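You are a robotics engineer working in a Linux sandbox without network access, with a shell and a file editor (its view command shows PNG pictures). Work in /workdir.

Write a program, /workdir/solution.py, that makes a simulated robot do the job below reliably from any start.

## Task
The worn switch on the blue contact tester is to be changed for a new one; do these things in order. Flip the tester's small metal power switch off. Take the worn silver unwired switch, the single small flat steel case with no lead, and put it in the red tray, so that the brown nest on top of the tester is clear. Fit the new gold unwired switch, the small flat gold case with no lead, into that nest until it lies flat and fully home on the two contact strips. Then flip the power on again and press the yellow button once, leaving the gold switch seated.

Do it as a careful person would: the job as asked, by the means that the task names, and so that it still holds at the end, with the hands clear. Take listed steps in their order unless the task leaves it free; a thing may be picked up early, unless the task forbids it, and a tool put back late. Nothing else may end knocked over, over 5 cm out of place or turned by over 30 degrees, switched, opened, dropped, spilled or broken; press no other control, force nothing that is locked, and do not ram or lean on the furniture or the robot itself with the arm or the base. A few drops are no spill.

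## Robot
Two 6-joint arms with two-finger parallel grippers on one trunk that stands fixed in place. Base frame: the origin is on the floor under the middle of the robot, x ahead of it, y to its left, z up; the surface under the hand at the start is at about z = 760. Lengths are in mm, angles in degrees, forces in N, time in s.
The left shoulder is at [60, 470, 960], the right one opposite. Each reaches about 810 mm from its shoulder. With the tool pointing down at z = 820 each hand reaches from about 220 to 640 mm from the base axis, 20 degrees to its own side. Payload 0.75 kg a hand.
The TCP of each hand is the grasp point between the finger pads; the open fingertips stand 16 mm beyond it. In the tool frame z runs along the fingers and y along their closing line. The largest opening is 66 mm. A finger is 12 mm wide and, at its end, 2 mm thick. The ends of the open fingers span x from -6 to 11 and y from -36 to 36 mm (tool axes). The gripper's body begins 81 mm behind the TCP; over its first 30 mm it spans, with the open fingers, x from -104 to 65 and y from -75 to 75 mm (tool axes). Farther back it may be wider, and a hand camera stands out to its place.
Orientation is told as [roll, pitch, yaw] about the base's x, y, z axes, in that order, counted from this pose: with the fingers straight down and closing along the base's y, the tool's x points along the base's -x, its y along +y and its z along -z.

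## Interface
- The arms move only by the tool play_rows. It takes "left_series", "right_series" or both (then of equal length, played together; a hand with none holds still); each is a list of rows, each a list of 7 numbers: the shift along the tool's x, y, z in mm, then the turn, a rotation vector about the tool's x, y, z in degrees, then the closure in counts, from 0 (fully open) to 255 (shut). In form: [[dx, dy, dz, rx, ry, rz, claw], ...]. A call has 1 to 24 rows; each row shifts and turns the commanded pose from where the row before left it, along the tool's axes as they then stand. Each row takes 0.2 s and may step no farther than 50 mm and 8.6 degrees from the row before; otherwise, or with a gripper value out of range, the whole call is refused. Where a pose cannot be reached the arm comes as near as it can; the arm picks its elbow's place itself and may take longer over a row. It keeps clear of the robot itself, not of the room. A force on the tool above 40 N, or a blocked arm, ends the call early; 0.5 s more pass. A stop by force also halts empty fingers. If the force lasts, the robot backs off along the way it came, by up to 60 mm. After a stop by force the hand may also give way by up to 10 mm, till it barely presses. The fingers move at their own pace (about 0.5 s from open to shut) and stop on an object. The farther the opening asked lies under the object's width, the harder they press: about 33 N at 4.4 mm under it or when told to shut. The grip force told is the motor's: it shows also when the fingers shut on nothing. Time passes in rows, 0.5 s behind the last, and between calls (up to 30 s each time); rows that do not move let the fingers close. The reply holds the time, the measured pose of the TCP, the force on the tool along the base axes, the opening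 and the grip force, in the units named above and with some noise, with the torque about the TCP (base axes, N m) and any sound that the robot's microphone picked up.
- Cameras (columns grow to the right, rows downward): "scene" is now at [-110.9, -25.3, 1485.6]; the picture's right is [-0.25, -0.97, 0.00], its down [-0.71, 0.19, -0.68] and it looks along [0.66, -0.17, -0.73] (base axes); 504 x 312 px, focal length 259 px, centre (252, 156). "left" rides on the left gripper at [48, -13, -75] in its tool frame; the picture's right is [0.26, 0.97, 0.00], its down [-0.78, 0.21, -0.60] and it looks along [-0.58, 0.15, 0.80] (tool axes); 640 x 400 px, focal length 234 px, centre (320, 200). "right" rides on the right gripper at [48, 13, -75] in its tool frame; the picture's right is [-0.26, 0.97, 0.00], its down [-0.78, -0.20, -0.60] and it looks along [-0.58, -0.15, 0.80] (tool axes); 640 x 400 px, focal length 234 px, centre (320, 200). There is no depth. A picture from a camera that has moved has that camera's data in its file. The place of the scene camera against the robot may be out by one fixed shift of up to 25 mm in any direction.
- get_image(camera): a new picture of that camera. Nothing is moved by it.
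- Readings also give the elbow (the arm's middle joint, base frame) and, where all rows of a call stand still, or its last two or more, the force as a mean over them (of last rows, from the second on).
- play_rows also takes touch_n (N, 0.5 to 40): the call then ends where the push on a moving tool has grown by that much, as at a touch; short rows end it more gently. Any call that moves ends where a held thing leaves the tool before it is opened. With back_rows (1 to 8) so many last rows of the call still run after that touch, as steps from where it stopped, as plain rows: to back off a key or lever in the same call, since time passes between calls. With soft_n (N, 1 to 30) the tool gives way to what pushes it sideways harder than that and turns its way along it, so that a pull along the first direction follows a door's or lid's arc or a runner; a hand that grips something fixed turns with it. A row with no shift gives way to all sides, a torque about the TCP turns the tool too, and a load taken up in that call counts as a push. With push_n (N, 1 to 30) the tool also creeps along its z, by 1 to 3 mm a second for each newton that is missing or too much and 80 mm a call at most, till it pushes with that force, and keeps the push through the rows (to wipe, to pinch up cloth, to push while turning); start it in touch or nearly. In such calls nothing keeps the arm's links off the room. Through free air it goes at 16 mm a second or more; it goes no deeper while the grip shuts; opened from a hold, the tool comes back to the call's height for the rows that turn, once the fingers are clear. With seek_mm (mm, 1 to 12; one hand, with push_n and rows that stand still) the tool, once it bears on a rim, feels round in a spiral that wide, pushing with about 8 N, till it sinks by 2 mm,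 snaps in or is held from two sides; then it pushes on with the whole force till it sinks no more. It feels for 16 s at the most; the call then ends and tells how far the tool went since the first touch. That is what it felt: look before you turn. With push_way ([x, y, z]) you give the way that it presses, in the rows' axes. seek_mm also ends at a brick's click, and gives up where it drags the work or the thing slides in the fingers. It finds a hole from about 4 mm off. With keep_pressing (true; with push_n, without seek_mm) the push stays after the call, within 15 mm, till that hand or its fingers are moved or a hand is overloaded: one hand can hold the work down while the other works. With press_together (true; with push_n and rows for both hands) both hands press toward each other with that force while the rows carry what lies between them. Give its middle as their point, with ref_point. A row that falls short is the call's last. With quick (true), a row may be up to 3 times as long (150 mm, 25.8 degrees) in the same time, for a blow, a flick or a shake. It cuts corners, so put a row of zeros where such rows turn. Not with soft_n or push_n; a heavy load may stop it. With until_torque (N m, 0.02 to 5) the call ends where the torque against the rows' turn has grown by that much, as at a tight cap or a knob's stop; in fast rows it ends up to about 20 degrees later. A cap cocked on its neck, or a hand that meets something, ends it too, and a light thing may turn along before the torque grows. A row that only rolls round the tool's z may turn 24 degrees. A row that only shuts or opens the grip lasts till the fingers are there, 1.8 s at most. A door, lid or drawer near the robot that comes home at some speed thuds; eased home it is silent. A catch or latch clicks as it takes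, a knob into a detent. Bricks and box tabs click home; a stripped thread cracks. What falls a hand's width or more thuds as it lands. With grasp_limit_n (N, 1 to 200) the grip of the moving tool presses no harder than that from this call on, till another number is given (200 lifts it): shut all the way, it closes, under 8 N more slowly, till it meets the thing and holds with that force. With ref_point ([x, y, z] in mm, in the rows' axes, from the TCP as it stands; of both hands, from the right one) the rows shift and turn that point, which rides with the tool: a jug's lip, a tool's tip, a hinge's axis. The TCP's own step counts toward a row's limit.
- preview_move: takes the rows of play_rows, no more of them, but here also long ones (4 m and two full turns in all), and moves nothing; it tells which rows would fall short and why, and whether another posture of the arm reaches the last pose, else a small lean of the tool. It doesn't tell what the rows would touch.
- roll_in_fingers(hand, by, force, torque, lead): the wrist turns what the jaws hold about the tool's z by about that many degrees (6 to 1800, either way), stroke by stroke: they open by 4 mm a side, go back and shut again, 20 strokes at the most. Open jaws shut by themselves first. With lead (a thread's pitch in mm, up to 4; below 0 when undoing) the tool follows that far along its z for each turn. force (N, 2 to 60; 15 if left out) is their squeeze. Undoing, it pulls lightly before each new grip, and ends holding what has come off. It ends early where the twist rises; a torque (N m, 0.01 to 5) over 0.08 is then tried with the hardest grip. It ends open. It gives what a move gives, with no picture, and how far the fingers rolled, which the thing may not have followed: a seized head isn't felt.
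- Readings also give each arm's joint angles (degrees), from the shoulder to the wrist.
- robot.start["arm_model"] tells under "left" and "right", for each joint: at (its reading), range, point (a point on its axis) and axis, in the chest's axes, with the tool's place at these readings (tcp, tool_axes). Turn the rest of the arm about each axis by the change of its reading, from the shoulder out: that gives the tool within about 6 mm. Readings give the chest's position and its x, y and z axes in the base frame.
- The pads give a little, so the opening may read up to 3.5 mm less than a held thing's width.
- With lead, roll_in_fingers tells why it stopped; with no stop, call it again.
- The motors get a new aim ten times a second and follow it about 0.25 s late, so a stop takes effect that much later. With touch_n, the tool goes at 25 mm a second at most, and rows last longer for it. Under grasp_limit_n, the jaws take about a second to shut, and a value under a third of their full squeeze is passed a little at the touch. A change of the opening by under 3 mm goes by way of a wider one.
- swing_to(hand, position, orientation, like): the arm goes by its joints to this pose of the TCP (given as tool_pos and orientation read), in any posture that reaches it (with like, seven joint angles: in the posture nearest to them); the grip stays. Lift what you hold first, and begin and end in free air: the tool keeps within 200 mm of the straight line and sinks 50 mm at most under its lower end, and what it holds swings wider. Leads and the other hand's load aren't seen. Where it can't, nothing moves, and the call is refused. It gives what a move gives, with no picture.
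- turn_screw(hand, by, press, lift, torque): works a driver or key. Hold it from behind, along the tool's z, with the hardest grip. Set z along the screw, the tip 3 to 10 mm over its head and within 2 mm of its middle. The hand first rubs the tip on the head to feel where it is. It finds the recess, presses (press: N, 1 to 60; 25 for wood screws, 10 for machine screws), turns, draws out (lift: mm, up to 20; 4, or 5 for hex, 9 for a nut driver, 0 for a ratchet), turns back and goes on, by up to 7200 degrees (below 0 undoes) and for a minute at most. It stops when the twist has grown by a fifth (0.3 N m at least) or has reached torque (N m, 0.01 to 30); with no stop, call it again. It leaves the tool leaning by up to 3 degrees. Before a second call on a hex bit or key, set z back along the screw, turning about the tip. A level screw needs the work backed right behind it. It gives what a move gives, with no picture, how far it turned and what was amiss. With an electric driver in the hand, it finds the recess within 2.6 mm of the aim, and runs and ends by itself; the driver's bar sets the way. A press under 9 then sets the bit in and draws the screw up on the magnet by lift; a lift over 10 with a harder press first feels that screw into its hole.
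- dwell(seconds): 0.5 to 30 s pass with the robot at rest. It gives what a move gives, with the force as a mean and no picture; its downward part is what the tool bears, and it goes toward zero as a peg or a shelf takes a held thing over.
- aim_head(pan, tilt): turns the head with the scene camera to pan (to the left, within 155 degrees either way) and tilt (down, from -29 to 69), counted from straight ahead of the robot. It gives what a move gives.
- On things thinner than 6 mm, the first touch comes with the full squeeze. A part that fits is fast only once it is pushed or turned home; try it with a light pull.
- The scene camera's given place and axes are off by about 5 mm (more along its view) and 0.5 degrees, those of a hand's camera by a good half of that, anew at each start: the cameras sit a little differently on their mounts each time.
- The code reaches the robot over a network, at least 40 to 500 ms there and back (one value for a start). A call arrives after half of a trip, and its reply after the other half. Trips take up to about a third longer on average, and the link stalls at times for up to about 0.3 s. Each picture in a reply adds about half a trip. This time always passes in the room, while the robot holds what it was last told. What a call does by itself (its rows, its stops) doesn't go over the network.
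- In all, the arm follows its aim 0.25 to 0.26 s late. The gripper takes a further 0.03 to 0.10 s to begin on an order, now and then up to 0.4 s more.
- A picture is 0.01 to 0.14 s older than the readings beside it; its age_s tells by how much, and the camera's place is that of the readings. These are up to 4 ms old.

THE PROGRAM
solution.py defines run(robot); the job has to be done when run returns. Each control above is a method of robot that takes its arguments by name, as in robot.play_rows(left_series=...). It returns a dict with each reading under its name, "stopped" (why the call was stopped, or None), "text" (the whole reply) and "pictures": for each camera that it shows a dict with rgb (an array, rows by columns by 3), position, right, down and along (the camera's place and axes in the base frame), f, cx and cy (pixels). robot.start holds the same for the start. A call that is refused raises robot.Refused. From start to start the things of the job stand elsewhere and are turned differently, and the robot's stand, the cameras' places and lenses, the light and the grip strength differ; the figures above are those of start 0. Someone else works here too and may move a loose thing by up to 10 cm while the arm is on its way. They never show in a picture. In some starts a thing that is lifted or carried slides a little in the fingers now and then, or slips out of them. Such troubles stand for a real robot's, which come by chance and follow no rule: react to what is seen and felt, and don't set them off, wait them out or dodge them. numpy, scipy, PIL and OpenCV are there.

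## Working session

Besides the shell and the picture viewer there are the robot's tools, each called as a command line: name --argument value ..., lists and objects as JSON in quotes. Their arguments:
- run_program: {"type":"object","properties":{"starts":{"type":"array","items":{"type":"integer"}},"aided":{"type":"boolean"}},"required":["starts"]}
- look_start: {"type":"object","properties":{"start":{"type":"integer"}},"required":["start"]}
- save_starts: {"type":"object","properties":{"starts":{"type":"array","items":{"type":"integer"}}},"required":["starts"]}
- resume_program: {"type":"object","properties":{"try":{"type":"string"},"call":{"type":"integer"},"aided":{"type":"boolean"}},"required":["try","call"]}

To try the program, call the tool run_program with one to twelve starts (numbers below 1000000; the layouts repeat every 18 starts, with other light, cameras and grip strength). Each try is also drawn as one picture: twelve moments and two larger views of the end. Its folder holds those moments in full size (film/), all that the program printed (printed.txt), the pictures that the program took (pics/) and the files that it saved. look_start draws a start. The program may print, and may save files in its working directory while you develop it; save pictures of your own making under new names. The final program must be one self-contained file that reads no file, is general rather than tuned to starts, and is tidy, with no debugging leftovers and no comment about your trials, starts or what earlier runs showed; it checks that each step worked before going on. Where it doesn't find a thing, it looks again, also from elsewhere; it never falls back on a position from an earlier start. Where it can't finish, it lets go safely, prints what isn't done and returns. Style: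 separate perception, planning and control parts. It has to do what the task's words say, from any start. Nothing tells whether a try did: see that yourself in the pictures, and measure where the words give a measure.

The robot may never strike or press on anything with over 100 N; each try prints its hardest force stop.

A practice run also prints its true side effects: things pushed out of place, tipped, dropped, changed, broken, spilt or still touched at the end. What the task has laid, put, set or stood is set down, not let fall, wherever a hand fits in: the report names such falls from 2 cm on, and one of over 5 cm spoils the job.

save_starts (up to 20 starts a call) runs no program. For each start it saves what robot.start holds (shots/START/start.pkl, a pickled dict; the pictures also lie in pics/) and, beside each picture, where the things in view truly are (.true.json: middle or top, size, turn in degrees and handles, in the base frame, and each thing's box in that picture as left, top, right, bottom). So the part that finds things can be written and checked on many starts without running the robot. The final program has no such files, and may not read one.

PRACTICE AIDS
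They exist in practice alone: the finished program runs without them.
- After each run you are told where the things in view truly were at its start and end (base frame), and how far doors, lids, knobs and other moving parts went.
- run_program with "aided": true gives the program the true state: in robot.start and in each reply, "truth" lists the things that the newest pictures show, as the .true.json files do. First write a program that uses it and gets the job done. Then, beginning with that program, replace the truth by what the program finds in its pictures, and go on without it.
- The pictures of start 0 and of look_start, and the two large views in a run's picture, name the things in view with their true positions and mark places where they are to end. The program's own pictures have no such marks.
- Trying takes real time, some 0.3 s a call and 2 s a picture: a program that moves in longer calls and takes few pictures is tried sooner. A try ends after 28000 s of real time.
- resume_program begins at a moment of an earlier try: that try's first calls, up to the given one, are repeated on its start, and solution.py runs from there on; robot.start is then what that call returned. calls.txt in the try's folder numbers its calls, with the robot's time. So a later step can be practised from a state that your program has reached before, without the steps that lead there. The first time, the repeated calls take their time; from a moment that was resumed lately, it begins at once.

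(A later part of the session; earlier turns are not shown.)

```bash
cd /workdir; cat src/e_job.py
```

```text
# ======================================================================================
# The job
# ======================================================================================

OTHER = {"silver": "gold", "gold": "silver"}
SWINGS = (0, 0, 30, -45, 45)


class Trouble(Exception):
    """A step cannot be finished."""


class Mishap(Exception):
    """A case was missed or lost, and has to be looked for again."""


def expect(condition, otherwise):
    if not condition:
        raise Mishap(otherwise)


class Job:
    """The steps of the job; each one looks at its own outcome before it returns."""

    def __init__(self, robot):
        self.robot = robot
        self.arms = [Arm(robot, side) for side in ("left", "right")]
        self.workplace = None
        self.leads = {}  # for each case, the places where it may lie, likeliest first

    @property
    def tester(self):
        return self.workplace.tester

    # ---- looking ----

    def survey(self):
        """Find the tray and the tester from above, then the tester exactly with a hand's camera."""
        for arm in self.arms:
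            arm.park()
        for pan, tilt in ((0, 47), (20, 42), (-20, 52), (0, 35)):
            self.robot.aim_head(pan=pan, tilt=tilt)
            picture = self.robot.get_image(camera="scene")["pictures"]["scene"]
            view = View(picture, camera_pose(picture))
            tray = find_tray(view, Pose([400, 0, BENCH_Z]), 400)
            if tray is None:
                continue
            view.hide([tray.place(TRAY_BLOCK * 1.15)])
            for rough in search_tester(view):
                tester = self.confirm_tester(rough)
                if tester is not None:
                    view.pose = view.pose.shifted(tester.p - rough.p)
                    view.hide([tester.place(HOUSING)])
                    self.workplace = Workplace(tester, tray.shifted(tester.p - rough.p), find_clutter(view))
                    spots = [spot for spot in find_spots(view, BENCH_Z + 4, WARM, 30, 20)
                             if not self.workplace.in_clutter(spot, 25)
                             and plan_touch(self.arms, spot, (-45, 0, 45)).cost < np.inf]
                    self.leads = {"silver": [tester.p], "gold": spots[:4] or [tester.p]}
                    return
            for arm in self.arms:
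                arm.park()
        raise Trouble("the tester and the red tray were not both found")

    def confirm_tester(self, rough):
        """The tester's level pose, by which all else is measured from here on, or None."""
        for swing in (0, -35):
            _, arm, pose = plan_vantage(self.arms, rough.place(TESTER_MIDDLE), 130, swing)
            if arm is None:
                break
            self.clear_way(arm)
            arm.travel(pose)
            seen = track_tester(arm.look(), rough, 45)
            if seen is not None:
                tester = Pose.level(np.r_[seen.p[:2], rough.p[2]], seen.yaw)
                arm.correct(tester @ seen.inverse())
                return tester
        return None

    def clear_way(self, arm):
        for other in self.arms:
            if other is not arm:
                other.park()

    def use(self, arm):
        """Make way for an arm and, the first time, measure it against the tester."""
        self.clear_way(arm)
        if len(arm.calibration.sightings) < 2:
            self.view_tester(arm, height=120, swings=(30, -30, 0))
            self.view_tester(arm)

    def sight(self, arm):
        """A view for which the tester has set the arm's pose right, or None if it is not made out."""
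        view = arm.look()
        doubt = arm.calibration.doubt(arm.joints)
        seen = track_tester(view, self.tester, doubt) or track_tester(view, self.tester, 30)
        if seen is None:
            return None
        error = self.tester @ seen.inverse()
        arm.correct(error)
        view.pose = error @ view.pose
        return view

    def approach(self, arm, pose):
        """Go to a pose near the tester and measure the arm there, or else from farther back."""
        for back in (0, 45, 90):
            arm.travel(pose.shifted(-back * pose.R @ arm.mount.R[:, 2]))
            if self.sight(arm):
                break
        if back:
            arm.travel(pose)

    def view_tester(self, arm, height=75, swings=(0, 30, -30), target=TESTER_MIDDLE):
        """A good view of the tester's top between the wide open fingers."""
        for attempt, swing in enumerate(swings):
            vantage = plan_vantage([arm], self.tester.place(target), height + 20 * attempt, swing)
            if vantage.cost == np.inf:
                continue
            arm.travel(vantage.pose)
            arm.grip(FULL_OPENING)
            view = self.sight(arm)
            if view is not None:
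                return view
        raise Trouble(f"the {arm.side} camera does not make out the tester")

    def display(self, arm):
        for swings in ((0, 30, -30), (30, -30), (-30, 0)):
            view = self.view_tester(arm, swings=swings, target=DISPLAY_MIDDLE - [15, 0, 0])
            ink = read_display(view, self.tester)
            if ink is not None:
                return ink
        raise Trouble("the display cannot be read")

    def cases_near(self, view, point, span):
        """Sightings of cases round a point, each on whatever it would lie on there."""
        place, sightings = self.workplace, []
        if not place.over_tester(point, -span):
            floor = BENCH_Z if place.over_tester(point) else place.support(point)
            sightings += [sighting for sighting in find_cases(view, np.r_[point[:2], floor], span)
                          if sighting.alone and not place.over_tester(sighting.pose.p)]
        if place.over_tester(point, span):
            for level in self.tester.p[2] + np.array([0, PANEL_Z]):
                sightings += [sighting for sighting in find_cases(view, np.r_[point[:2], level], span)
                              if abs(place.support(sighting.pose.p) - level) < 4]
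        return sightings

    def resting_pose(self, view, case):
        """A sighted case's pose once it is moved along the line of sight onto what bears it."""
        place = self.workplace
        level = self.tester.p[2] + POCKET_Z if place.over_pocket(case.p) else place.support(case.p)
        return case.shifted((level - case.p[2]) * view.sight_line(case.p))

    def look_down(self, point, swing):
        """Take the handiest arm's camera over a point; returns the arm and its view, or None."""
        vantage = plan_vantage([arm for arm in self.arms if not arm.parked], point, 70, swing)
        if vantage.cost > 45:
            vantage = plan_vantage(self.arms, point, 70, swing)
        if vantage.cost == np.inf:
            return None
        arm = vantage.arm
        self.use(arm)
        arm.travel(vantage.pose)
        arm.grip(FULL_OPENING)
        view = self.sight(arm) if self.workplace.over_tester(point, 30) else None
        return arm, view or arm.look()

    def candidates(self, view, point, metal):
        """What a view shows round a point that may be the silver or the gold case."""
        place = self.workplace
        if place.over_tray(point, 60):
            self.sight_tray(view)
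        cases = self.cases_near(view, point, 130)
        others = [case.pose.p for case in cases] + [self.leads[OTHER[metal]][0]]
        oddments = [Sighting(pose, 1.75, UNKNOWN, True)
                    for pose in find_oddments(view, np.r_[point[:2], BENCH_Z], 130)
                    if not place.over_tester(pose.p) and length((others - pose.p)[:, :2]).min() > 20]
        return [sighting._replace(pose=self.resting_pose(view, sighting.pose))
                for sighting in cases + oddments if may_be(sighting, metal, self.leads[metal])]

    def locate(self, metal, tried):
        """Look for a case, settling for a fainter sighting the longer it takes, and doubting the
        places already tried; returns the sighting and the arm that looked last."""
        place, leads, found = self.workplace, self.leads[metal], []

        def promise(sighting):
            return (sighting.quality - length(sighting.pose.p - leads[0]) / 400
                    - 0.25 * sum(length(sighting.pose.p - point) < 10 for point in tried))

        for number, point in enumerate(search_pattern(leads)):
            if number > 0 and place.in_clutter(point, 60):
                continue
            looked = self.look_down(np.r_[point[:2], place.support(point)], SWINGS[number % 5])
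            if looked is None:
                continue
            arm, view = looked
            found += self.candidates(view, point, metal)
            best = max(found, key=promise, default=None)
            if best and promise(best) > 1.8 - 0.08 * number:
                leads.insert(1, best.pose.p)
                return best, arm
        raise Trouble(f"the {metal} switch was not found")

    def sight_tray(self, view):
        """Note where the tray stands, if this view shows it."""
        tray = find_tray(view, self.workplace.tray, 160)
        self.workplace.tray = tray or self.workplace.tray
        return tray is not None

    def locate_tray(self, arm):
        """Look for the tray beneath the case in the hand, first from where the hand is."""
        for number, point in enumerate([None, *search_pattern([self.workplace.tray.p])[:7]]):
            if point is not None:
                vantage = plan_vantage([arm], point, 160, (30, 0, -30)[number % 3], holding=True)
                if vantage.cost == np.inf:
                    continue
                self.carry(arm, vantage.pose)
            view = arm.look()
            view.hide([(arm.pose @ arm.load).place(CASE_BLOCK * 1.2)])
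            if self.sight_tray(view):
                return True
        return False

    def silver_is_in_tray(self, arm, case):
        """Whether one and the same view shows the tray and this case within its walls."""
        place = self.workplace
        return place.over_tray(case.p, 60) and self.sight_tray(arm.look()) and place.over_tray(case.p)

    def gold_is_seated(self, arm, least_room=0.4):
        """Whether the gold case lies inside all four walls of the pocket, and so on its floor."""
        for swings in ((0, 30, -30), (-30, 30)):
            view = self.view_tester(arm, height=45, swings=swings, target=np.zeros(3))
            case = fit_nested_case(view, self.tester)
            if (case.quality > 1.4 and case.metal in ("gold", "glare")
                    and room_in_pocket(case.pose) > least_room):
                return True
        return False

    # ---- the tester's controls ----

    def switch_power(self, on):
        lever = self.tester.place(LEVER_PIVOT + 12 * UP)
        cost, arm, pose = plan_touch(self.arms, lever, self.tester.yaw + np.array([-90, -75, -60, 60, 75, 90]))
        if cost == np.inf:
            raise Trouble("the power switch is out of reach")
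        self.use(arm)
        for height, beyond in ((17, 2), (16, 4), (14, 6), (12, 6)):
            self.flip_lever(arm, pose.R, 1 if on else -1, height, beyond)
            if shows_text(self.display(arm)) == on:
                return
        raise Trouble("the display does not follow the power switch")

    def flip_lever(self, arm, axes, way, height, beyond):
        """Draw the lever over with the pad of the finger behind it, at a height above its pivot
        and to so far beyond its middle."""
        opening = 36.0
        behind = -np.sign(way * self.tester.R[:, 0] @ axes[:, 1])
        pad = TIP + [0, behind * opening / 2, -6]

        def pad_at(along, rise=0):
            return Pose(self.tester.place(LEVER_PIVOT + [way * along, 0, height + rise]) - axes @ pad, axes)

        self.approach(arm, pad_at(-20, 25))
        arm.grip(opening)
        arm.settle(pad_at(-20, 1), across=2.0, upright=3.0)
        self.sight(arm)
        arm.move(pad_at(-15))
        arm.settle(pad_at(-13), across=2.0)
        arm.move(pad_at(-5))
        arm.move(pad_at(beyond))
        arm.move(pad_at(-8, 5), pad_at(-8, 30))

    def press_button(self):
        top = self.tester.place(BUTTON_TOP)
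        cost, arm, pose = plan_touch(self.arms, top, range(-45, 46, 15))
        if cost == np.inf:
            raise Trouble("the yellow button is out of reach")
        self.use(arm)
        before = self.display(arm)
        clicks = arm.clicks
        for press in (8, 12, 16):
            self.approach(arm, pose.shifted(22 * UP))
            arm.grip(0)
            arm.settle(pose.shifted(7 * UP), across=2.0)
            arm.move(pose.shifted(-4 * UP), press=press)
            arm.move(pose.shifted(30 * UP))
            if not same_text(before, self.display(arm)):
                return
            if arm.clicks > clicks:
                break
        raise Trouble("the display does not answer the yellow button")

    # ---- the cases ----

    def aim_at_case(self, arm, grasp, case, span):
        """Look at a case from close by; returns it and the grasp moved along with it."""
        on_tester = self.workplace.over_tester(case.p)
        view = self.sight(arm) if on_tester else arm.look()
        expect(view, "the tester was not made out")
        if on_tester and metal_of(view, case) == "glare":
            return case, grasp
        sightings = self.cases_near(view, case.p, span)
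        expect(sightings, "the case was not seen there")
        seen = self.resting_pose(view, max(sightings, key=lambda sighting: sighting.quality).pose)
        turned = wrap(seen.yaw - case.yaw, 90)
        expect(abs(turned) < 25, "the case was seen turned")
        foot = np.r_[seen.p[:2], self.workplace.support(seen.p)]
        return seen, stance(foot, heading_of(grasp) + turned, grasp.tilt)

    def feel_support(self, arm, grasp, case):
        """Set the open fingertips down beside a case to learn the hand's true height; returns
        how far the case then lies from where it was seen."""
        arm.settle(grasp.shifted(11 * UP), across=2.5, upright=4.0)
        sight = (arm.hand @ arm.mount).p - case.p
        expect(arm.touch_down(grasp, 10), "the fingertips did not come down beside the case")
        rise = grasp.p[2] - arm.pose.p[2]
        expect(rise > -6, "the fingertips met something beside the case")
        arm.correct_height(rise)
        return rise * (UP - sight / sight[2])

    def pick(self, arm, grasp, case):
        """Take hold of a case by its upper part, so that the fingertips stay out of the pocket."""
        arm.grip(GRASP_OPENING)
        expect(arm.travel(grasp.shifted(30 * UP)), "the hand was stopped on its way to the case")
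        case, grasp = self.aim_at_case(arm, grasp, case, 40)
        expect(arm.settle(grasp.shifted(13 * UP), across=2.5, upright=4.0), "the hand met something")
        case, grasp = self.aim_at_case(arm, grasp, case, 15)
        if not self.workplace.over_nest(case.p):
            drift = self.feel_support(arm, grasp, case)
            case, grasp = case.shifted(drift), grasp.shifted(drift)
        height = max(1.8, case.p[2] + 3.0 - self.workplace.support(case.p))
        arm.settle(grasp.shifted(height * UP), across=2.0, upright=1.1)

        arm.grip(0)
        arm.origin = arm.pose
        expect(CASE_SIZE[1] - 3.5 < arm.opening < CASE_SIZE[0] + 2,
               "the fingers did not close squarely on the case")
        lengthwise = arm.opening + 1.3 > CASE_SIZE[:2].mean()
        arm.load = arm.pose.inverse() @ Pose.level(case.p, heading_of(arm.pose) + 90 * lengthwise)
        arm.load.p[1] = 0.0

    def drag(self, top, shift):
        """Press the shut fingertips on the top of a case and draw them along; returns where to."""
        cost, arm, pose = plan_stroke(self.arms, self.workplace, top, shift)
        if cost == np.inf:
            raise Trouble("a switch lies where the fingers do not reach")
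        self.use(arm)
        arm.grip(0)
        if (arm.travel(pose.shifted(20 * UP)) and arm.settle(pose.shifted(10 * UP), upright=4.0)
                and arm.touch_down(pose, 10)):
            pressed = arm.pose.shifted(-7 * UP)
            arm.move(pressed, pressed.shifted(shift))
        end = arm.pose.place(TIP)
        self.let_go(arm)
        return end

    def draw_out(self, case):
        """Draw a case that no grasp fits into the open."""
        top = case.p + CASE_SIZE[2] * UP
        return self.drag(top, way_out(self.workplace, top))

    def topple(self, case):
        """Tip a case that stands on its edge onto its face, to the roomier side."""
        top, shifts = case.p + CASE_SIZE[1] * UP, np.outer([24, -24], case.R[:, 1])
        return self.drag(top, shifts[self.workplace.elbow_room(top + shifts).argmax()])

    def carry(self, arm, goal):
        for _ in range(3):
            whole = arm.travel(goal)
            expect(arm.holding, "the case slipped from the fingers")
            if whole:
                break

    def lower(self, arm, pose):
        """Bring the held case down until something bears it, near a pose of the tool."""
        self.carry(arm, pose.shifted(18 * UP))
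        arm.settle(pose.shifted(14 * UP), across=4.0, upright=5.0)
        arm.touch_down(pose.shifted(4 * UP), 30)

    def let_go(self, arm):
        """Open the fingers a little from a hold, without wedging them, and draw them back."""
        if arm.holding:
            wanted = min(max(arm.opening + 10, 30), FULL_OPENING)
            arm.grip(wanted)
            if arm.opening < wanted - 2:
                arm.grip(arm.opening - 0.3)
        clear = arm.pose.shifted(14 * UP)
        arm.move(clear, raised(clear))

    def lay_in_tray(self, arm):
        """Set the held case on the tray's floor; False if the tray is not found within reach."""
        place = self.workplace
        for _ in range(5):
            pose = plan_delivery(arm, place, place.tray_site())
            if pose is None:
                break
            expected = place.tray
            self.carry(arm, raised(pose))
            if not self.locate_tray(arm):
                break
            moved = place.tray.p - expected.p
            if length(moved) < 12 and abs(wrap(place.tray.yaw - expected.yaw, 180)) < 12:
                self.lower(arm, pose.shifted(moved))
                return True
        return False

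    def aim_at_pocket(self, arm, axes, borne=False):
        """The tool's pose that centres the held case in the pocket, and the room that it has now."""
        view = self.sight(arm)
        expect(arm.holding, "the case slipped from the fingers")
        expect(view, "the tester was not made out")
        case = arm.pose @ fit_held_case(view, arm.pose, arm.load)
        if borne:
            case = case.shifted((POCKET_Z / 2 - self.tester.local(case.p)[2]) * view.sight_line(case.p))
        arm.load = arm.pose.inverse() @ case
        goal = Pose(self.tester.place(POCKET_Z * UP) - axes @ arm.load.p, axes)
        return goal, room_in_pocket(self.tester.inverse() @ case)

    def seat(self, arm):
        """Press the held case into the pocket, steering by where it and the nest are seen."""
        pose = plan_delivery(arm, self.workplace, self.workplace.nest_site())
        if pose is None:
            return False
        self.carry(arm, pose.shifted(28 * UP))
        goal, _ = self.aim_at_pocket(arm, pose.R)
        arm.settle(goal.shifted(10 * UP))
        goal, _ = self.aim_at_pocket(arm, pose.R)
        for _ in range(4):
            arm.settle(goal.shifted(7 * UP), across=0.9)
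            borne = arm.touch_down(goal, 10)
            goal, room = self.aim_at_pocket(arm, pose.R, borne)
            if borne and room > 1.2:
                break
        return True

    def lay_aside(self, arm, site):
        """Set the held case down at a site on the bench, or else where it was taken from."""
        pose = plan_delivery(arm, self.workplace, site)
        self.lower(arm, arm.origin if pose is None else pose)

    def bring(self, metal, goal_site, deliver, arrived):
        """Take a case to its goal, from hand to hand by way of the bench if need be, and go on
        until it is seen there.  One that merely fell there is set down anew, if a hand fits in."""
        place, leads = self.workplace, self.leads[metal]
        tried, shunned, set_down = [], [], True
        for attempt in range(14):
            sighting, arm = self.locate(metal, tried)
            case = sighting.pose
            tried.append(case.p)
            there = arrived(arm, case)
            if there and (set_down or attempt > 7):
                return
            if sighting.metal == UNKNOWN:
                leads.insert(0, self.topple(case))
                continue
            handover = place.handover_site(self.leads[OTHER[metal]][0])
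            (cost, arm, grasp), site = plan_transfer(self.arms, place, case, goal_site(), handover, shunned)
            if cost == np.inf:
                if there:
                    return
                leads.insert(0, self.draw_out(case))
                continue
            self.use(arm)
            shunned.append(grasp.R)
            try:
                self.pick(arm, grasp, case)
                tried, shunned = [], []
                if site is handover or not deliver(arm):
                    self.lay_aside(arm, handover)
            except Mishap as mishap:
                print(f"{metal} switch: {mishap}; looking again")
                self.unburden(arm)
            if not tried:
                leads[:], set_down = [arm.pose.place(TIP)], arm.holding
            self.let_go(arm)
        raise Trouble(f"the {metal} switch could not be put in its place")

    def unburden(self, arm):
        """If the hand holds a case aloft, put it back where it came from."""
        if arm.holding and length(arm.pose.p - arm.origin.p) > 5:
            with suppress(Mishap):
                self.lower(arm, arm.origin)

    def discard_silver(self):
        self.bring("silver", self.workplace.tray_site, self.lay_in_tray, self.silver_is_in_tray)

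    def fit_gold(self):
        self.bring("gold", self.workplace.nest_site, self.seat,
                   lambda arm, case: self.workplace.over_nest(case.p) and self.gold_is_seated(arm))

    def withdraw(self):
        for arm in self.arms:
            if arm.holding:
                self.unburden(arm)
                self.let_go(arm)
            arm.park()
            arm.grip(FULL_OPENING)


def run(robot):
    job = Job(robot)
    steps = [("find the tester", job.survey),
             ("switch the power off", lambda: job.switch_power(False)),
             ("put the silver switch in the red tray", job.discard_silver),
             ("seat the gold switch in the nest", job.fit_gold),
             ("switch the power on", lambda: job.switch_power(True)),
             ("press the yellow button", job.press_button)]
    try:
        while steps:
            steps[0][1]()
            print("done:", steps.pop(0)[0])
    except (Trouble, robot.Refused) as trouble:
        print(f"stopped because {trouble}; not done:", ", ".join(name for name, _ in steps))
    job.withdraw()
```

```bash
cd /workdir; cat src/b_perception.py
```

```text
# ======================================================================================
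# Perception
# ======================================================================================

Outline = namedtuple("Outline", "points tangents tints parts sides")
Fit = namedtuple("Fit", "pose outline seen matched")
Sighting = namedtuple("Sighting", "pose quality metal alone")
UNKNOWN = "unknown"

# Takes log(R, G, B) to brightness and two colour differences of like weight.
OPPONENT = np.array([[0.33, 0.33, 0.33], [1.3, -1.3, 0.0], [0.5, 0.5, -1.0]], np.float32).T


def camera_pose(picture):
    axes = np.column_stack([picture["right"], picture["down"], picture["along"]])
    return Pose(picture["position"], Rotation.from_matrix(axes).as_matrix())


class View:
    """A picture, the camera's pose as best known, and which pixels the fingers leave clear."""

    def __init__(self, picture, pose):
        self.rgb = np.asarray(picture["rgb"], np.float32)
        self.log = np.log(self.rgb + 12)
        fine, coarse = (cv2.GaussianBlur(self.log, (0, 0), sigma) for sigma in (0.7, 2.5))
        self.detail = (fine - coarse) @ OPPONENT
        self.pose = pose
        self.focal = picture["f"]
        self.centre = np.array([picture["cx"], picture["cy"]]) - 0.5
        self.clear = np.zeros(self.rgb.shape[:2], np.uint8)
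        self.clear[3:-3, 3:-3] = 1

    def hide(self, solids):
        for corners in solids:
            hull = cv2.convexHull(np.rint(self.project(corners)).astype(np.int32))
            cv2.fillConvexPoly(self.clear, hull, 0)
            cv2.polylines(self.clear, [hull], True, 0, 5)

    def project(self, points):
        local = self.pose.local(points)
        return local[..., :2] * self.focal / np.maximum(local[..., 2:], 5.0) + self.centre

    def sight_line(self, point):
        """The step along the line of sight through a point that rises by 1 mm."""
        return (self.pose.p - point) / (self.pose.p - point)[2]

    def pixels_per_mm(self, point):
        return self.focal / max(self.pose.local(point)[2], 30.0)

    def pick(self, image, pixels):
        """Nearest-pixel values; places outside the picture read its border."""
        cols = np.clip(pixels[..., 0] + 0.5, 0, image.shape[1] - 1).astype(np.intp)
        rows = np.clip(pixels[..., 1] + 0.5, 0, image.shape[0] - 1).astype(np.intp)
        return image[rows, cols]

    def sees(self, pixels):
        return self.pick(self.clear, pixels) > 0

    def sample(self, image, pixels):
        """Interpolated values at a two-dimensional array of pixels."""
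        return cv2.remap(image, pixels.astype(np.float32), None, cv2.INTER_LINEAR,
                         borderMode=cv2.BORDER_REPLICATE)

    def values(self, image, points):
        """The image's values at those of the points that are in sight."""
        pixels = self.project(points)
        return self.pick(image, pixels[self.sees(pixels)])


def trace_outline(view, pose, parts, spacing):
    """Points along the parts' silhouettes, in the model's frame, about spacing pixels apart."""
    pieces = []
    for number, part in enumerate(parts):
        pixels = view.project(pose.place(part.corners))
        hull = cv2.convexHull(pixels.astype(np.float32), returnPoints=False)[:, 0]
        for a, b in zip(hull, np.roll(hull, -1)):
            count = int(np.clip(length(pixels[b] - pixels[a]) / spacing, 1, 60))
            edge = part.corners[b] - part.corners[a]
            steps = (np.arange(count)[:, None] + 0.5) / count
            pieces.append((part.corners[a] + steps * edge, np.tile(edge / length(edge), (count, 1)),
                           np.tile(part.tint, (count, 1)), np.full(count, number),
                           np.full(count, len(pieces))))
    return Outline(*(np.concatenate(column) for column in zip(*pieces)))


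def project_outline(view, pose, outline):
    """The outline's points in the base frame, their pixels and outward normals there."""
    points = pose.place(outline.points)
    pixels = view.project(points)
    along = view.project(points + outline.tangents @ pose.R.T) - pixels
    normals = along[:, ::-1] * [1, -1] / (length(along)[:, None] + 1e-9)
    return points, pixels, normals


def contrast(difference, tints):
    """Strength of an inside-minus-outside difference of log colours, by each point's tint."""
    if tints.any():
        return (difference * tints).sum(-1)
    return length(difference @ OPPONENT)


def probe(view, pose, outline, offsets, slack, full=0.2):
    """Edge evidence from 0 to 1 for each offset of the model (rows) and outline point (columns).

    slack is how far (mm) an edge may lie from the outline; hidden points give NaN.
    """
    points, pixels, normals = project_outline(view, pose, outline)
    middle = np.average(points, axis=0, weights=view.sees(pixels) + 1e-3)
    gap = max(1.2, slack * view.pixels_per_mm(middle))
    image = cv2.GaussianBlur(view.log, (0, 0), 0.4 * gap)
    evidence = []
    for chunk in np.array_split(offsets, 1 + len(offsets) * len(points) // 200000):
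        pixels = view.project(points + chunk[:, None])
        inner, outer = pixels - gap * normals, pixels + gap * normals
        strength = contrast(view.pick(image, inner) - view.pick(image, outer), outline.tints)
        evidence.append(np.where(view.sees(inner) & view.sees(outer),
                                 np.clip(strength / full, -0.5, 1), np.nan))
    return np.concatenate(evidence)


def find_edges(view, pixels, normals, tints, reach):
    """Sub-pixel distance along each normal to the best edge within reach, or NaN."""
    steps = np.arange(-reach - 3, reach + 3.1, 0.5)
    probes = pixels[:, None] + steps[:, None] * normals[:, None]
    slope = gaussian_filter1d(view.sample(view.log, probes), 1.8, axis=1, order=1)
    strength = contrast(-slope, tints[:, None]) * view.sees(probes)
    peaks = (strength == maximum_filter(strength, (1, 3))) & (abs(steps) <= reach)
    best = np.clip((peaks * strength / (1 + (steps / reach) ** 2)).argmax(1), 6, len(steps) - 7)
    rows = np.arange(len(pixels))

    # The edge's middle is taken on the plain colours, as logarithms pull it to the dark side.
    colours = view.sample(view.rgb, probes)
    jump = colours[rows, best + 3] - colours[rows, best - 3]
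    rise = gaussian_filter1d((colours * jump[:, None]).sum(-1), 1.0, axis=1, order=1)
    window = best[:, None] + np.arange(-3, 4)
    weights = np.maximum(rise[rows[:, None], window], 0) ** 2 + 1e-9
    distance = (weights * steps[window]).sum(1) / weights.sum(1)
    found = peaks[rows, best] & (strength[rows, best] > 0.008)
    return np.where(found, distance, np.nan)


def fit_pose(view, parts, pose, freedom, reaches, spacing=4):
    """Move a model from pose until its outline lies on the picture's edges.

    freedom is how far it may plausibly shift along (mm) and turn about (degrees) the base's
    x, y and z; reaches are the shrinking widths (pixels) of the search for edges.
    """
    start, change = pose, np.zeros(6)
    stiffness = np.diag(1 / np.maximum(freedom, 1e-3) ** 2)
    for reach in reaches:
        outline = trace_outline(view, pose, parts, spacing)
        _, pixels, normals = project_outline(view, pose, outline)
        distance = find_edges(view, pixels, normals, outline.tints, reach)
        found = np.isfinite(distance)
        edges = pixels + np.nan_to_num(distance)[:, None] * normals
        for scale in reach * np.array([0.6, 0.4, 0.25, 0.2, 0.2]):
            points = pose.place(outline.points)
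            here = view.project(points)
            miss = ((edges - here) * normals).sum(1)
            gain = np.column_stack([((view.project(points + 0.1 * axis) - here) * normals).sum(1)
                                    for axis in np.eye(3)]) / 0.1
            jacobian = np.hstack([gain, np.radians(np.cross(points - pose.p, gain))])
            weighted = jacobian.T * (found / (1 + (miss / scale) ** 2) ** 2)
            change += np.linalg.solve(weighted @ jacobian + stiffness,
                                      weighted @ miss - stiffness @ change)
            pose = start.displaced(change)
    return Fit(pose, outline, view.sees(pixels), found & (abs(miss) < 0.5 * reach))


def distinct_best(scores, places, count, apart):
    """Indices of up to count top scores whose places lie apart from one another."""
    scores, chosen = np.array(scores, float), []
    while len(chosen) < count and np.isfinite(scores).any():
        chosen.append(int(np.nanargmax(scores)))
        scores[length(places - places[chosen[-1]]) < apart] = np.nan
    return chosen


def plan_view(view, height, pitch):
    """The bench as seen from above at this height: places, log colours and what is in sight."""
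    xs, ys = np.arange(150, 800, pitch), np.arange(-550, 550, pitch)
    places = np.stack(np.meshgrid(xs, ys, [height], indexing="ij"), -1)[:, :, 0]
    pixels = view.project(places)
    return places, view.sample(view.log, pixels), view.sees(pixels)


def find_spots(view, height, tint, size, count):
    """Places at this height where a patch of about this size stands out in this tint."""
    places, colours, seen = plan_view(view, height, size / 8)
    value = colours @ np.float32(tint)
    relief = cv2.GaussianBlur(value, (0, 0), 2.0) - cv2.GaussianBlur(value, (0, 0), 7.0)
    peaks = (relief == maximum_filter(relief, 7)) & seen & (relief > 0.02)
    return places[peaks][np.argsort(-relief[peaks])[:count]]


# ---- the fingers ---------------------------------------------------------------------

def fit_fingers(view, tool, opening):
    """Where the open fingers are in a view whose camera was placed by the nominal mount.

    Returns their pose and the share of their outline that lies on edges.
    """
    parts = [Part(corners, PLAIN) for corners in both_fingers(FINGER_END, opening)]
    outline = trace_outline(view, tool, parts, 4)
    outline = Outline(*(column[outline.points[:, 2] > -9.4] for column in outline))
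    offsets = lattice((10, 10, 10), 1.0) @ tool.R.T
    evidence = probe(view, tool, outline, offsets, 0.7, full=0.4)
    scores = np.nanmean(evidence, 1) - 0.0005 * length(offsets) ** 2
    best = None
    for index in distinct_best(scores, offsets, 6, 3.0):
        fit = fit_pose(view, parts, tool.shifted(offsets[index]), [3, 3, 3, 0.4, 0.4, 0.4],
                       (6, 4, 3, 2, 2), spacing=3)
        real = fit.outline.points[:, 2] > -9.4
        shares = [fit.matched[real & (fit.outline.sides == side)].mean()
                  for side in np.unique(fit.outline.sides[real])]
        if best is None or np.mean(shares) > best[1]:
            best = fit.pose, np.mean(shares)
    return best


# ---- the tester ----------------------------------------------------------------------

def part_scores(evidence, outline):
    """Mean evidence of each part, with hidden points counting as none."""
    return np.stack([np.nan_to_num(evidence[:, outline.parts == part]).mean(1)
                     for part in np.unique(outline.parts)], 1)


def search_tester(view):
    """Rough poses of the tester in a view, from its button or its nest; likeliest first."""
    offsets = lattice((6, 6, 0), 3.0)
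    level = BENCH_Z + RIM_HEIGHT - 4
    seeds = [(spot, BUTTON_TOP * [1, 1, 0]) for spot in find_spots(view, level, WARM, 24, 8)]
    seeds += [(spot, np.zeros(3)) for spot in find_spots(view, level, RED, 50, 5)]
    scores, poses = [], []
    for spot, feature in seeds:
        for yaw in range(-90, 91, 6):
            pose = Pose.level(spot + 4 * UP - turn(UP * yaw) @ feature, yaw)
            outline = trace_outline(view, pose, TESTER_PARTS, 3)
            panel, _, nest, knob = part_scores(probe(view, pose, outline, offsets, 4.0), outline).T
            score = np.minimum(nest, knob) + np.minimum(2 * panel, nest)
            scores.append(score.max())
            poses.append(pose.shifted(offsets[score.argmax()]))
    best = distinct_best(scores, np.array([pose.p for pose in poses]), 3, 60.0)
    return [fit_pose(view, TESTER_PARTS, poses[index], [8, 8, 0, 0, 0, 5], (3, 2, 2), 2).pose
            for index in best if scores[index] > 0.6]


def track_tester(view, expected, doubt):
    """The tester's exact pose in a hand's view, within doubt (mm) of expected, or None."""
    def refine(pose, reaches):
        return fit_pose(view, TESTER_PARTS, pose, [doubt / 2] * 3 + [doubt / 8] * 3, reaches)

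    step = max(2.5, doubt / 9)
    outline = trace_outline(view, expected, TESTER_PARTS, 9)
    offsets = lattice((doubt, doubt, doubt * 0.6), step)
    scores = part_scores(probe(view, expected, outline, offsets, step) - 0.3, outline).sum(1)
    fits = [refine(expected.shifted(offsets[index]), (10, 7, 4, 2.5, 2))
            for index in distinct_best(scores, offsets, 5, 2 * step)]
    fits += [refine(expected, (30, 22, 15, 10, 7, 4, 2.5, 2)[first:]) for first in (0, 4)]
    best = max(fits, key=lambda fit: fit.matched.sum() - 0.4 * fit.seen.sum())
    best = refine(best.pose, (5, 3, 2, 2))
    sides = np.bincount(best.outline.sides, best.matched)
    parts = np.bincount(best.outline.parts, best.matched)
    sound = (best.matched.sum() >= max(40, 0.6 * best.seen.sum())
             and (sides >= 3).sum() >= 4 and (parts >= 6).sum() >= 2)
    return best.pose if sound else None


def read_display(view, tester):
    """The display's inkiness from 0 to 1 on a grid, NaN where hidden; None if mostly hidden."""
    pixels = view.project(tester.place(DISPLAY_MIDDLE + lattice((6, 42, 0), 1.0)))
    seen = view.sees(pixels)
    if seen.mean() < 0.6:
        return None
    brightness = view.sample(view.rgb, pixels[None])[0].mean(-1)
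    return np.where(seen, 1 - brightness / np.percentile(brightness[seen], 90), np.nan)


def shows_text(ink):
    return np.nanpercentile(ink, 90) > 0.25


def same_text(ink, other):
    both = np.isfinite(ink + other)
    return np.corrcoef(ink[both], other[both])[0, 1] > 0.55


# ---- the tray and the clutter ----------------------------------------------------------

def turned_grids(centre, span, pitch, step):
    """Square grids of places round centre, turned step by step through half a circle."""
    grid = square_grid(span, pitch)
    return [(yaw, Pose.level(centre, yaw).place(grid)) for yaw in range(0, 180, step)]


def tray_votes(view, places):
    """For points of a view, 1 where they are red like the tray, -1 where not, 0 where hidden."""
    redness = cv2.blur(view.log @ np.float32(RED), (3, 3))
    votes = np.clip((redness - np.median(redness) - 0.2) / 0.1, -1, 1) * view.clear
    return view.pick(votes, view.project(places))


def silhouette_sums(rays, votes, steps):
    """The sum of the votes of the rays that meet the tray, for its middle at each pair of steps.

    A ray is a row of points in the tray's axes.  Those inside the tray follow one another, so
    their number less that of such pairs of neighbours is 1 for a ray that meets it.
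    """
    inside = abs(rays[..., :2, None] - steps) < TRAY_HALF[:, None]
    terms = np.concatenate([inside, inside[:, 1:] & inside[:, :-1]], axis=1).astype(np.float32)
    signs = np.where(np.arange(terms.shape[1]) < inside.shape[1], 1, -1)
    weighted = terms[:, :, 0] * np.float32(np.outer(votes, signs))[..., None]
    return np.tensordot(weighted, terms[:, :, 1], ((0, 1), (0, 1)))


def find_tray(view, expected, span):
    """The red tray's pose within span of where it is expected, or None.

    Where the view leaves it open, the pose nearest to the expected one is taken.
    """
    places = np.r_[expected.p[:2], BENCH_Z + TRAY_HEIGHT / 2] + square_grid(span + 60, 6.0)
    cover = cv2.blur(np.maximum(tray_votes(view, places), 0), (21, 21), borderType=cv2.BORDER_CONSTANT)
    if cover.max() < 0.3:
        return None
    middle = places[cover == cover.max()][0]
    places = middle + lattice((180, 180, 0), 6.0)
    votes = tray_votes(view, places)
    rises = np.linspace(-0.5, 0.5, 5)[:, None] * TRAY_HEIGHT
    rays = np.array([place + rises * view.sight_line(place) for place in places[votes != 0]])

    scores, poses = [], []
    for yaw in np.arange(0, 180, 6) + expected.yaw:
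        axes = Pose.level(np.r_[middle[:2], BENCH_Z], yaw)
        centres = axes.place(square_grid(60, 4.0))
        score = silhouette_sums(axes.local(rays), votes[votes != 0], np.arange(-60, 61, 4.0))
        score -= 0.4 * (np.minimum(length(centres - expected.p), 60) + abs(wrap(yaw - expected.yaw, 180)) / 2)
        scores.append(score.max())
        poses.append(Pose.level(centres[score == score.max()][0], yaw))
    return poses[np.argmax(scores)] if max(scores) > 140 else None


def find_clutter(view):
    """Places on the bench that lie in a broad patch of fine detail, such as a bunch of wires."""
    places, colours, seen = plan_view(view, BENCH_Z + 10, 4.0)
    brightness = colours.mean(-1)
    detail = cv2.blur(abs(brightness - cv2.blur(brightness, (3, 3))), (3, 3)) > 0.035
    broad = cv2.morphologyEx(np.uint8(detail & seen), cv2.MORPH_OPEN, np.ones((11, 11), np.uint8))
    return places[broad > 0]


# ---- the switch cases ------------------------------------------------------------------

def case_like_places(view, centre, span):
    """Rough poses of smooth, sharply bounded, case-sized rectangles on the level of centre."""
    scores, poses = [], []
    for yaw, places in turned_grids(centre, span + 15, 1.5, 10):
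        pixels = view.project(places + CASE_SIZE[2] * UP)
        plan = view.sample(view.detail, pixels)
        rough = np.sqrt(cv2.blur((plan ** 2).sum(-1), (7, 11)))
        contrasts = []
        for axis, window, half in ((0, (11, 1), 8), (1, (1, 15), 6)):
            strips = cv2.blur(plan, window)
            steps = length(np.roll(strips, 1, axis) - np.roll(strips, -1, axis))
            contrasts += [np.roll(steps, way * half, axis) for way in (-1, 1)]
        contrasts = np.array(contrasts) / (np.array(contrasts) + 0.04 + 3 * rough)
        score = contrasts.mean(0) + contrasts.min(0)
        score *= (cv2.blur(view.sees(pixels) * 1.0, (9, 13)) > 0.9) & (length(places - centre) <= span)
        peaks = (score == maximum_filter(score, 7)) & (score > 0.3)
        scores += list(score[peaks])
        poses += [Pose.level(place, yaw) for place in places[peaks]]
    return [poses[index] for index in distinct_best(scores, np.array([pose.p for pose in poses]), 6, 10.0)]


def case_evidence(view, pose, offsets):
    """How well sharp edges bear out a case at each of these offsets from pose, from 0 to 2."""
    outline = trace_outline(view, pose, CASE_PARTS, 2.5 * view.pixels_per_mm(pose.p))
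    points, _, normals = project_outline(view, pose, outline)
    pixels = view.project(points + offsets[:, None])
    steps = view.sample(view.detail, pixels + 1.5 * normals) - view.sample(view.detail, pixels - 1.5 * normals)
    face = pose.place(lattice((9, 6, 0), 3.0) + CASE_SIZE[2] * UP)
    rough = length(view.sample(view.detail, view.project(face + offsets[:, None]))).mean(1, keepdims=True)
    evidence = np.where(view.sees(pixels), length(steps) / (length(steps) + 0.1 + rough), 0.3)
    counts = np.bincount(outline.sides)
    sides = [evidence[:, outline.sides == side].mean(1) for side in np.flatnonzero(counts >= 4)]
    return evidence.mean(1) + np.min(sides, axis=0)


def fit_case(view, pose, freedom):
    """The case model drawn onto the edges near pose, and how well it lies on them (0 to 1)."""
    scale = view.pixels_per_mm(pose.p)
    reaches = np.maximum(scale * np.array([1.6, 1.2, 1.0]), 1.6)
    fit = fit_pose(view, CASE_PARTS, pose, freedom, reaches, spacing=max(1.5, 1.2 * scale))
    return fit.pose, fit.matched.sum() / max(fit.seen.sum(), 0.6 * len(fit.seen))


def metal_of(view, case):
    """What a case's top face shows: "gold", "silver", "glare" if it is washed out, or None."""
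    face = view.values(view.rgb, case.place(lattice((8, 6, 0), 2.0) + CASE_SIZE[2] * UP))
    if len(face) < 20:
        return None
    red, green, blue = np.median(face, axis=0) + 8
    warmth = np.log(red / blue)
    if np.log(red / green) > 0.24 or not -0.25 < warmth < 0.82:
        return None
    washed_out = red - 8 > 0.95 * np.percentile(view.rgb[..., 0], 99.9)
    return "gold" if warmth > 0.27 else "glare" if washed_out else "silver"


def lies_alone(view, case):
    """Whether a case has plain ground around it, unlike anything in a bunch of wires."""
    around = lattice((30, 30, 0), 2.0)
    detail = view.values(view.detail, case.place(around[length(around) > 19] + 4 * UP))
    return len(detail) > 0 and np.median(length(detail)) < 0.045


def match_case(view, guesses, offsets, costs=0.0):
    """The score and pose of the guess and offset that edges bear out best, less their costs."""
    scores = np.array([case_evidence(view, guess, offsets) for guess in guesses]) - costs
    guess, offset = np.unravel_index(scores.argmax(), scores.shape)
    return scores.max(), guesses[guess].shifted(offsets[offset])


def sight_case(view, guess):
    """A sighting of the case near guess and on its level."""
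    guesses = [Pose.level(guess.p, guess.yaw + turned) for turned in (-4, 4)]
    score, start = match_case(view, guesses, lattice((5, 5, 0), 1.0))
    pose, share = fit_case(view, start, [3, 3, 1, 2, 2, 8])
    score = max(score, case_evidence(view, pose, lattice((0.5, 0.5, 0), 0.5)).max())
    level = Pose.level(pose.p + (guess.p - pose.p)[2] * view.sight_line(pose.p), pose.yaw)
    return Sighting(level, score + share, metal_of(view, pose), lies_alone(view, pose))


def find_cases(view, centre, span):
    """Sightings of the cases that lie within span of centre and about on its level."""
    sightings = []
    for rough in case_like_places(view, centre, span):
        either_way = [sight_case(view, Pose.level(rough.p, rough.yaw + quarter)) for quarter in (0, 90)]
        sightings.append(max(either_way, key=lambda sighting: sighting.quality))
    return [sighting for sighting in sightings if sighting.quality > 1.45 and sighting.metal]


def find_oddments(view, centre, span):
    """Level poses, with x along their length, of lone things of about a case's size but of any
    outline, such as a case that stands on its edge."""
    places = centre + square_grid(span, 1.5)
    pixels = view.project(places + 10 * UP)
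    edges = length(view.sample(view.detail, pixels)) > 0.075
    busy = cv2.dilate(np.uint8(edges | ~view.sees(pixels)), np.ones((5, 5), np.uint8))
    count, labels = cv2.connectedComponents(np.pad(busy, 1, constant_values=1))
    poses = []
    for label in range(2, count):
        points = places[edges & (labels[1:-1, 1:-1] == label)]
        if len(points) > 50:
            variances, axes = np.linalg.eigh(np.cov(points[:, :2].T))
            if 2.5 < variances[0] ** 0.5 < 9 and 6 < variances[1] ** 0.5 < 12:
                poses.append(Pose.level(points.mean(0), bearing(axes[:, 1])))
    return poses


def may_be(sighting, metal, leads):
    """Whether a sighting may be of the case of this metal, given where that is thought to lie."""
    distance = length((leads - sighting.pose.p)[:, :2]).min()
    if sighting.metal == "glare":
        return distance < 45
    if sighting.metal == "gold":
        return metal == "gold"
    # Other steel cases lie about the bench, so anything but gold is trusted only nearby.
    return sighting.metal in (metal, UNKNOWN) and distance < 170


def fit_held_case(view, tool, load):
    """The held case's pose in the tool's frame, allowing for a slide since it was last known."""
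    close_up = copy(view)
    close_up.pose = tool.inverse() @ view.pose
    offsets, tilts = lattice((7, 0.5, 4), 0.5)[::2], np.arange(-24, 25, 6)
    middle = CASE_SIZE[2] / 2 * UP
    guesses = [Pose(load.place(middle), turn([0, tilt, 0]) @ load.R) @ Pose(-middle) for tilt in tilts]
    costs = abs(offsets) @ [0.01, 0, 0.03] + 0.008 * abs(tilts)[:, None]
    score, start = match_case(close_up, guesses, offsets, costs)
    return fit_case(close_up, start, [1, 0.5, 0.3, 0.5, 1, 1])[0] if score > 0.55 else load


def fit_nested_case(view, tester):
    """A sighting of the case that lies in or on the edge of the pocket, in the tester's frame.

    It is sought between the pocket's floor and its rim, so that it is not mistaken in either.
    """
    guesses = [tester @ Pose.level(-0.8 * UP, yaw) for yaw in range(78, 103, 4)]
    score, start = match_case(view, guesses, lattice((7, 7, 0), 0.5))
    pose, share = fit_case(view, start, [1, 1, 0, 0, 0, 3])
    return Sighting(tester.inverse() @ pose, score + share, metal_of(view, pose), True)


def room_in_pocket(case):
    """The least gap between a case, given in the tester's frame, and the pocket's walls."""
    corners = case.place(CASE_BLOCK[:4])
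    return (POCKET_HALF - abs(corners[:, :2])).min()
```

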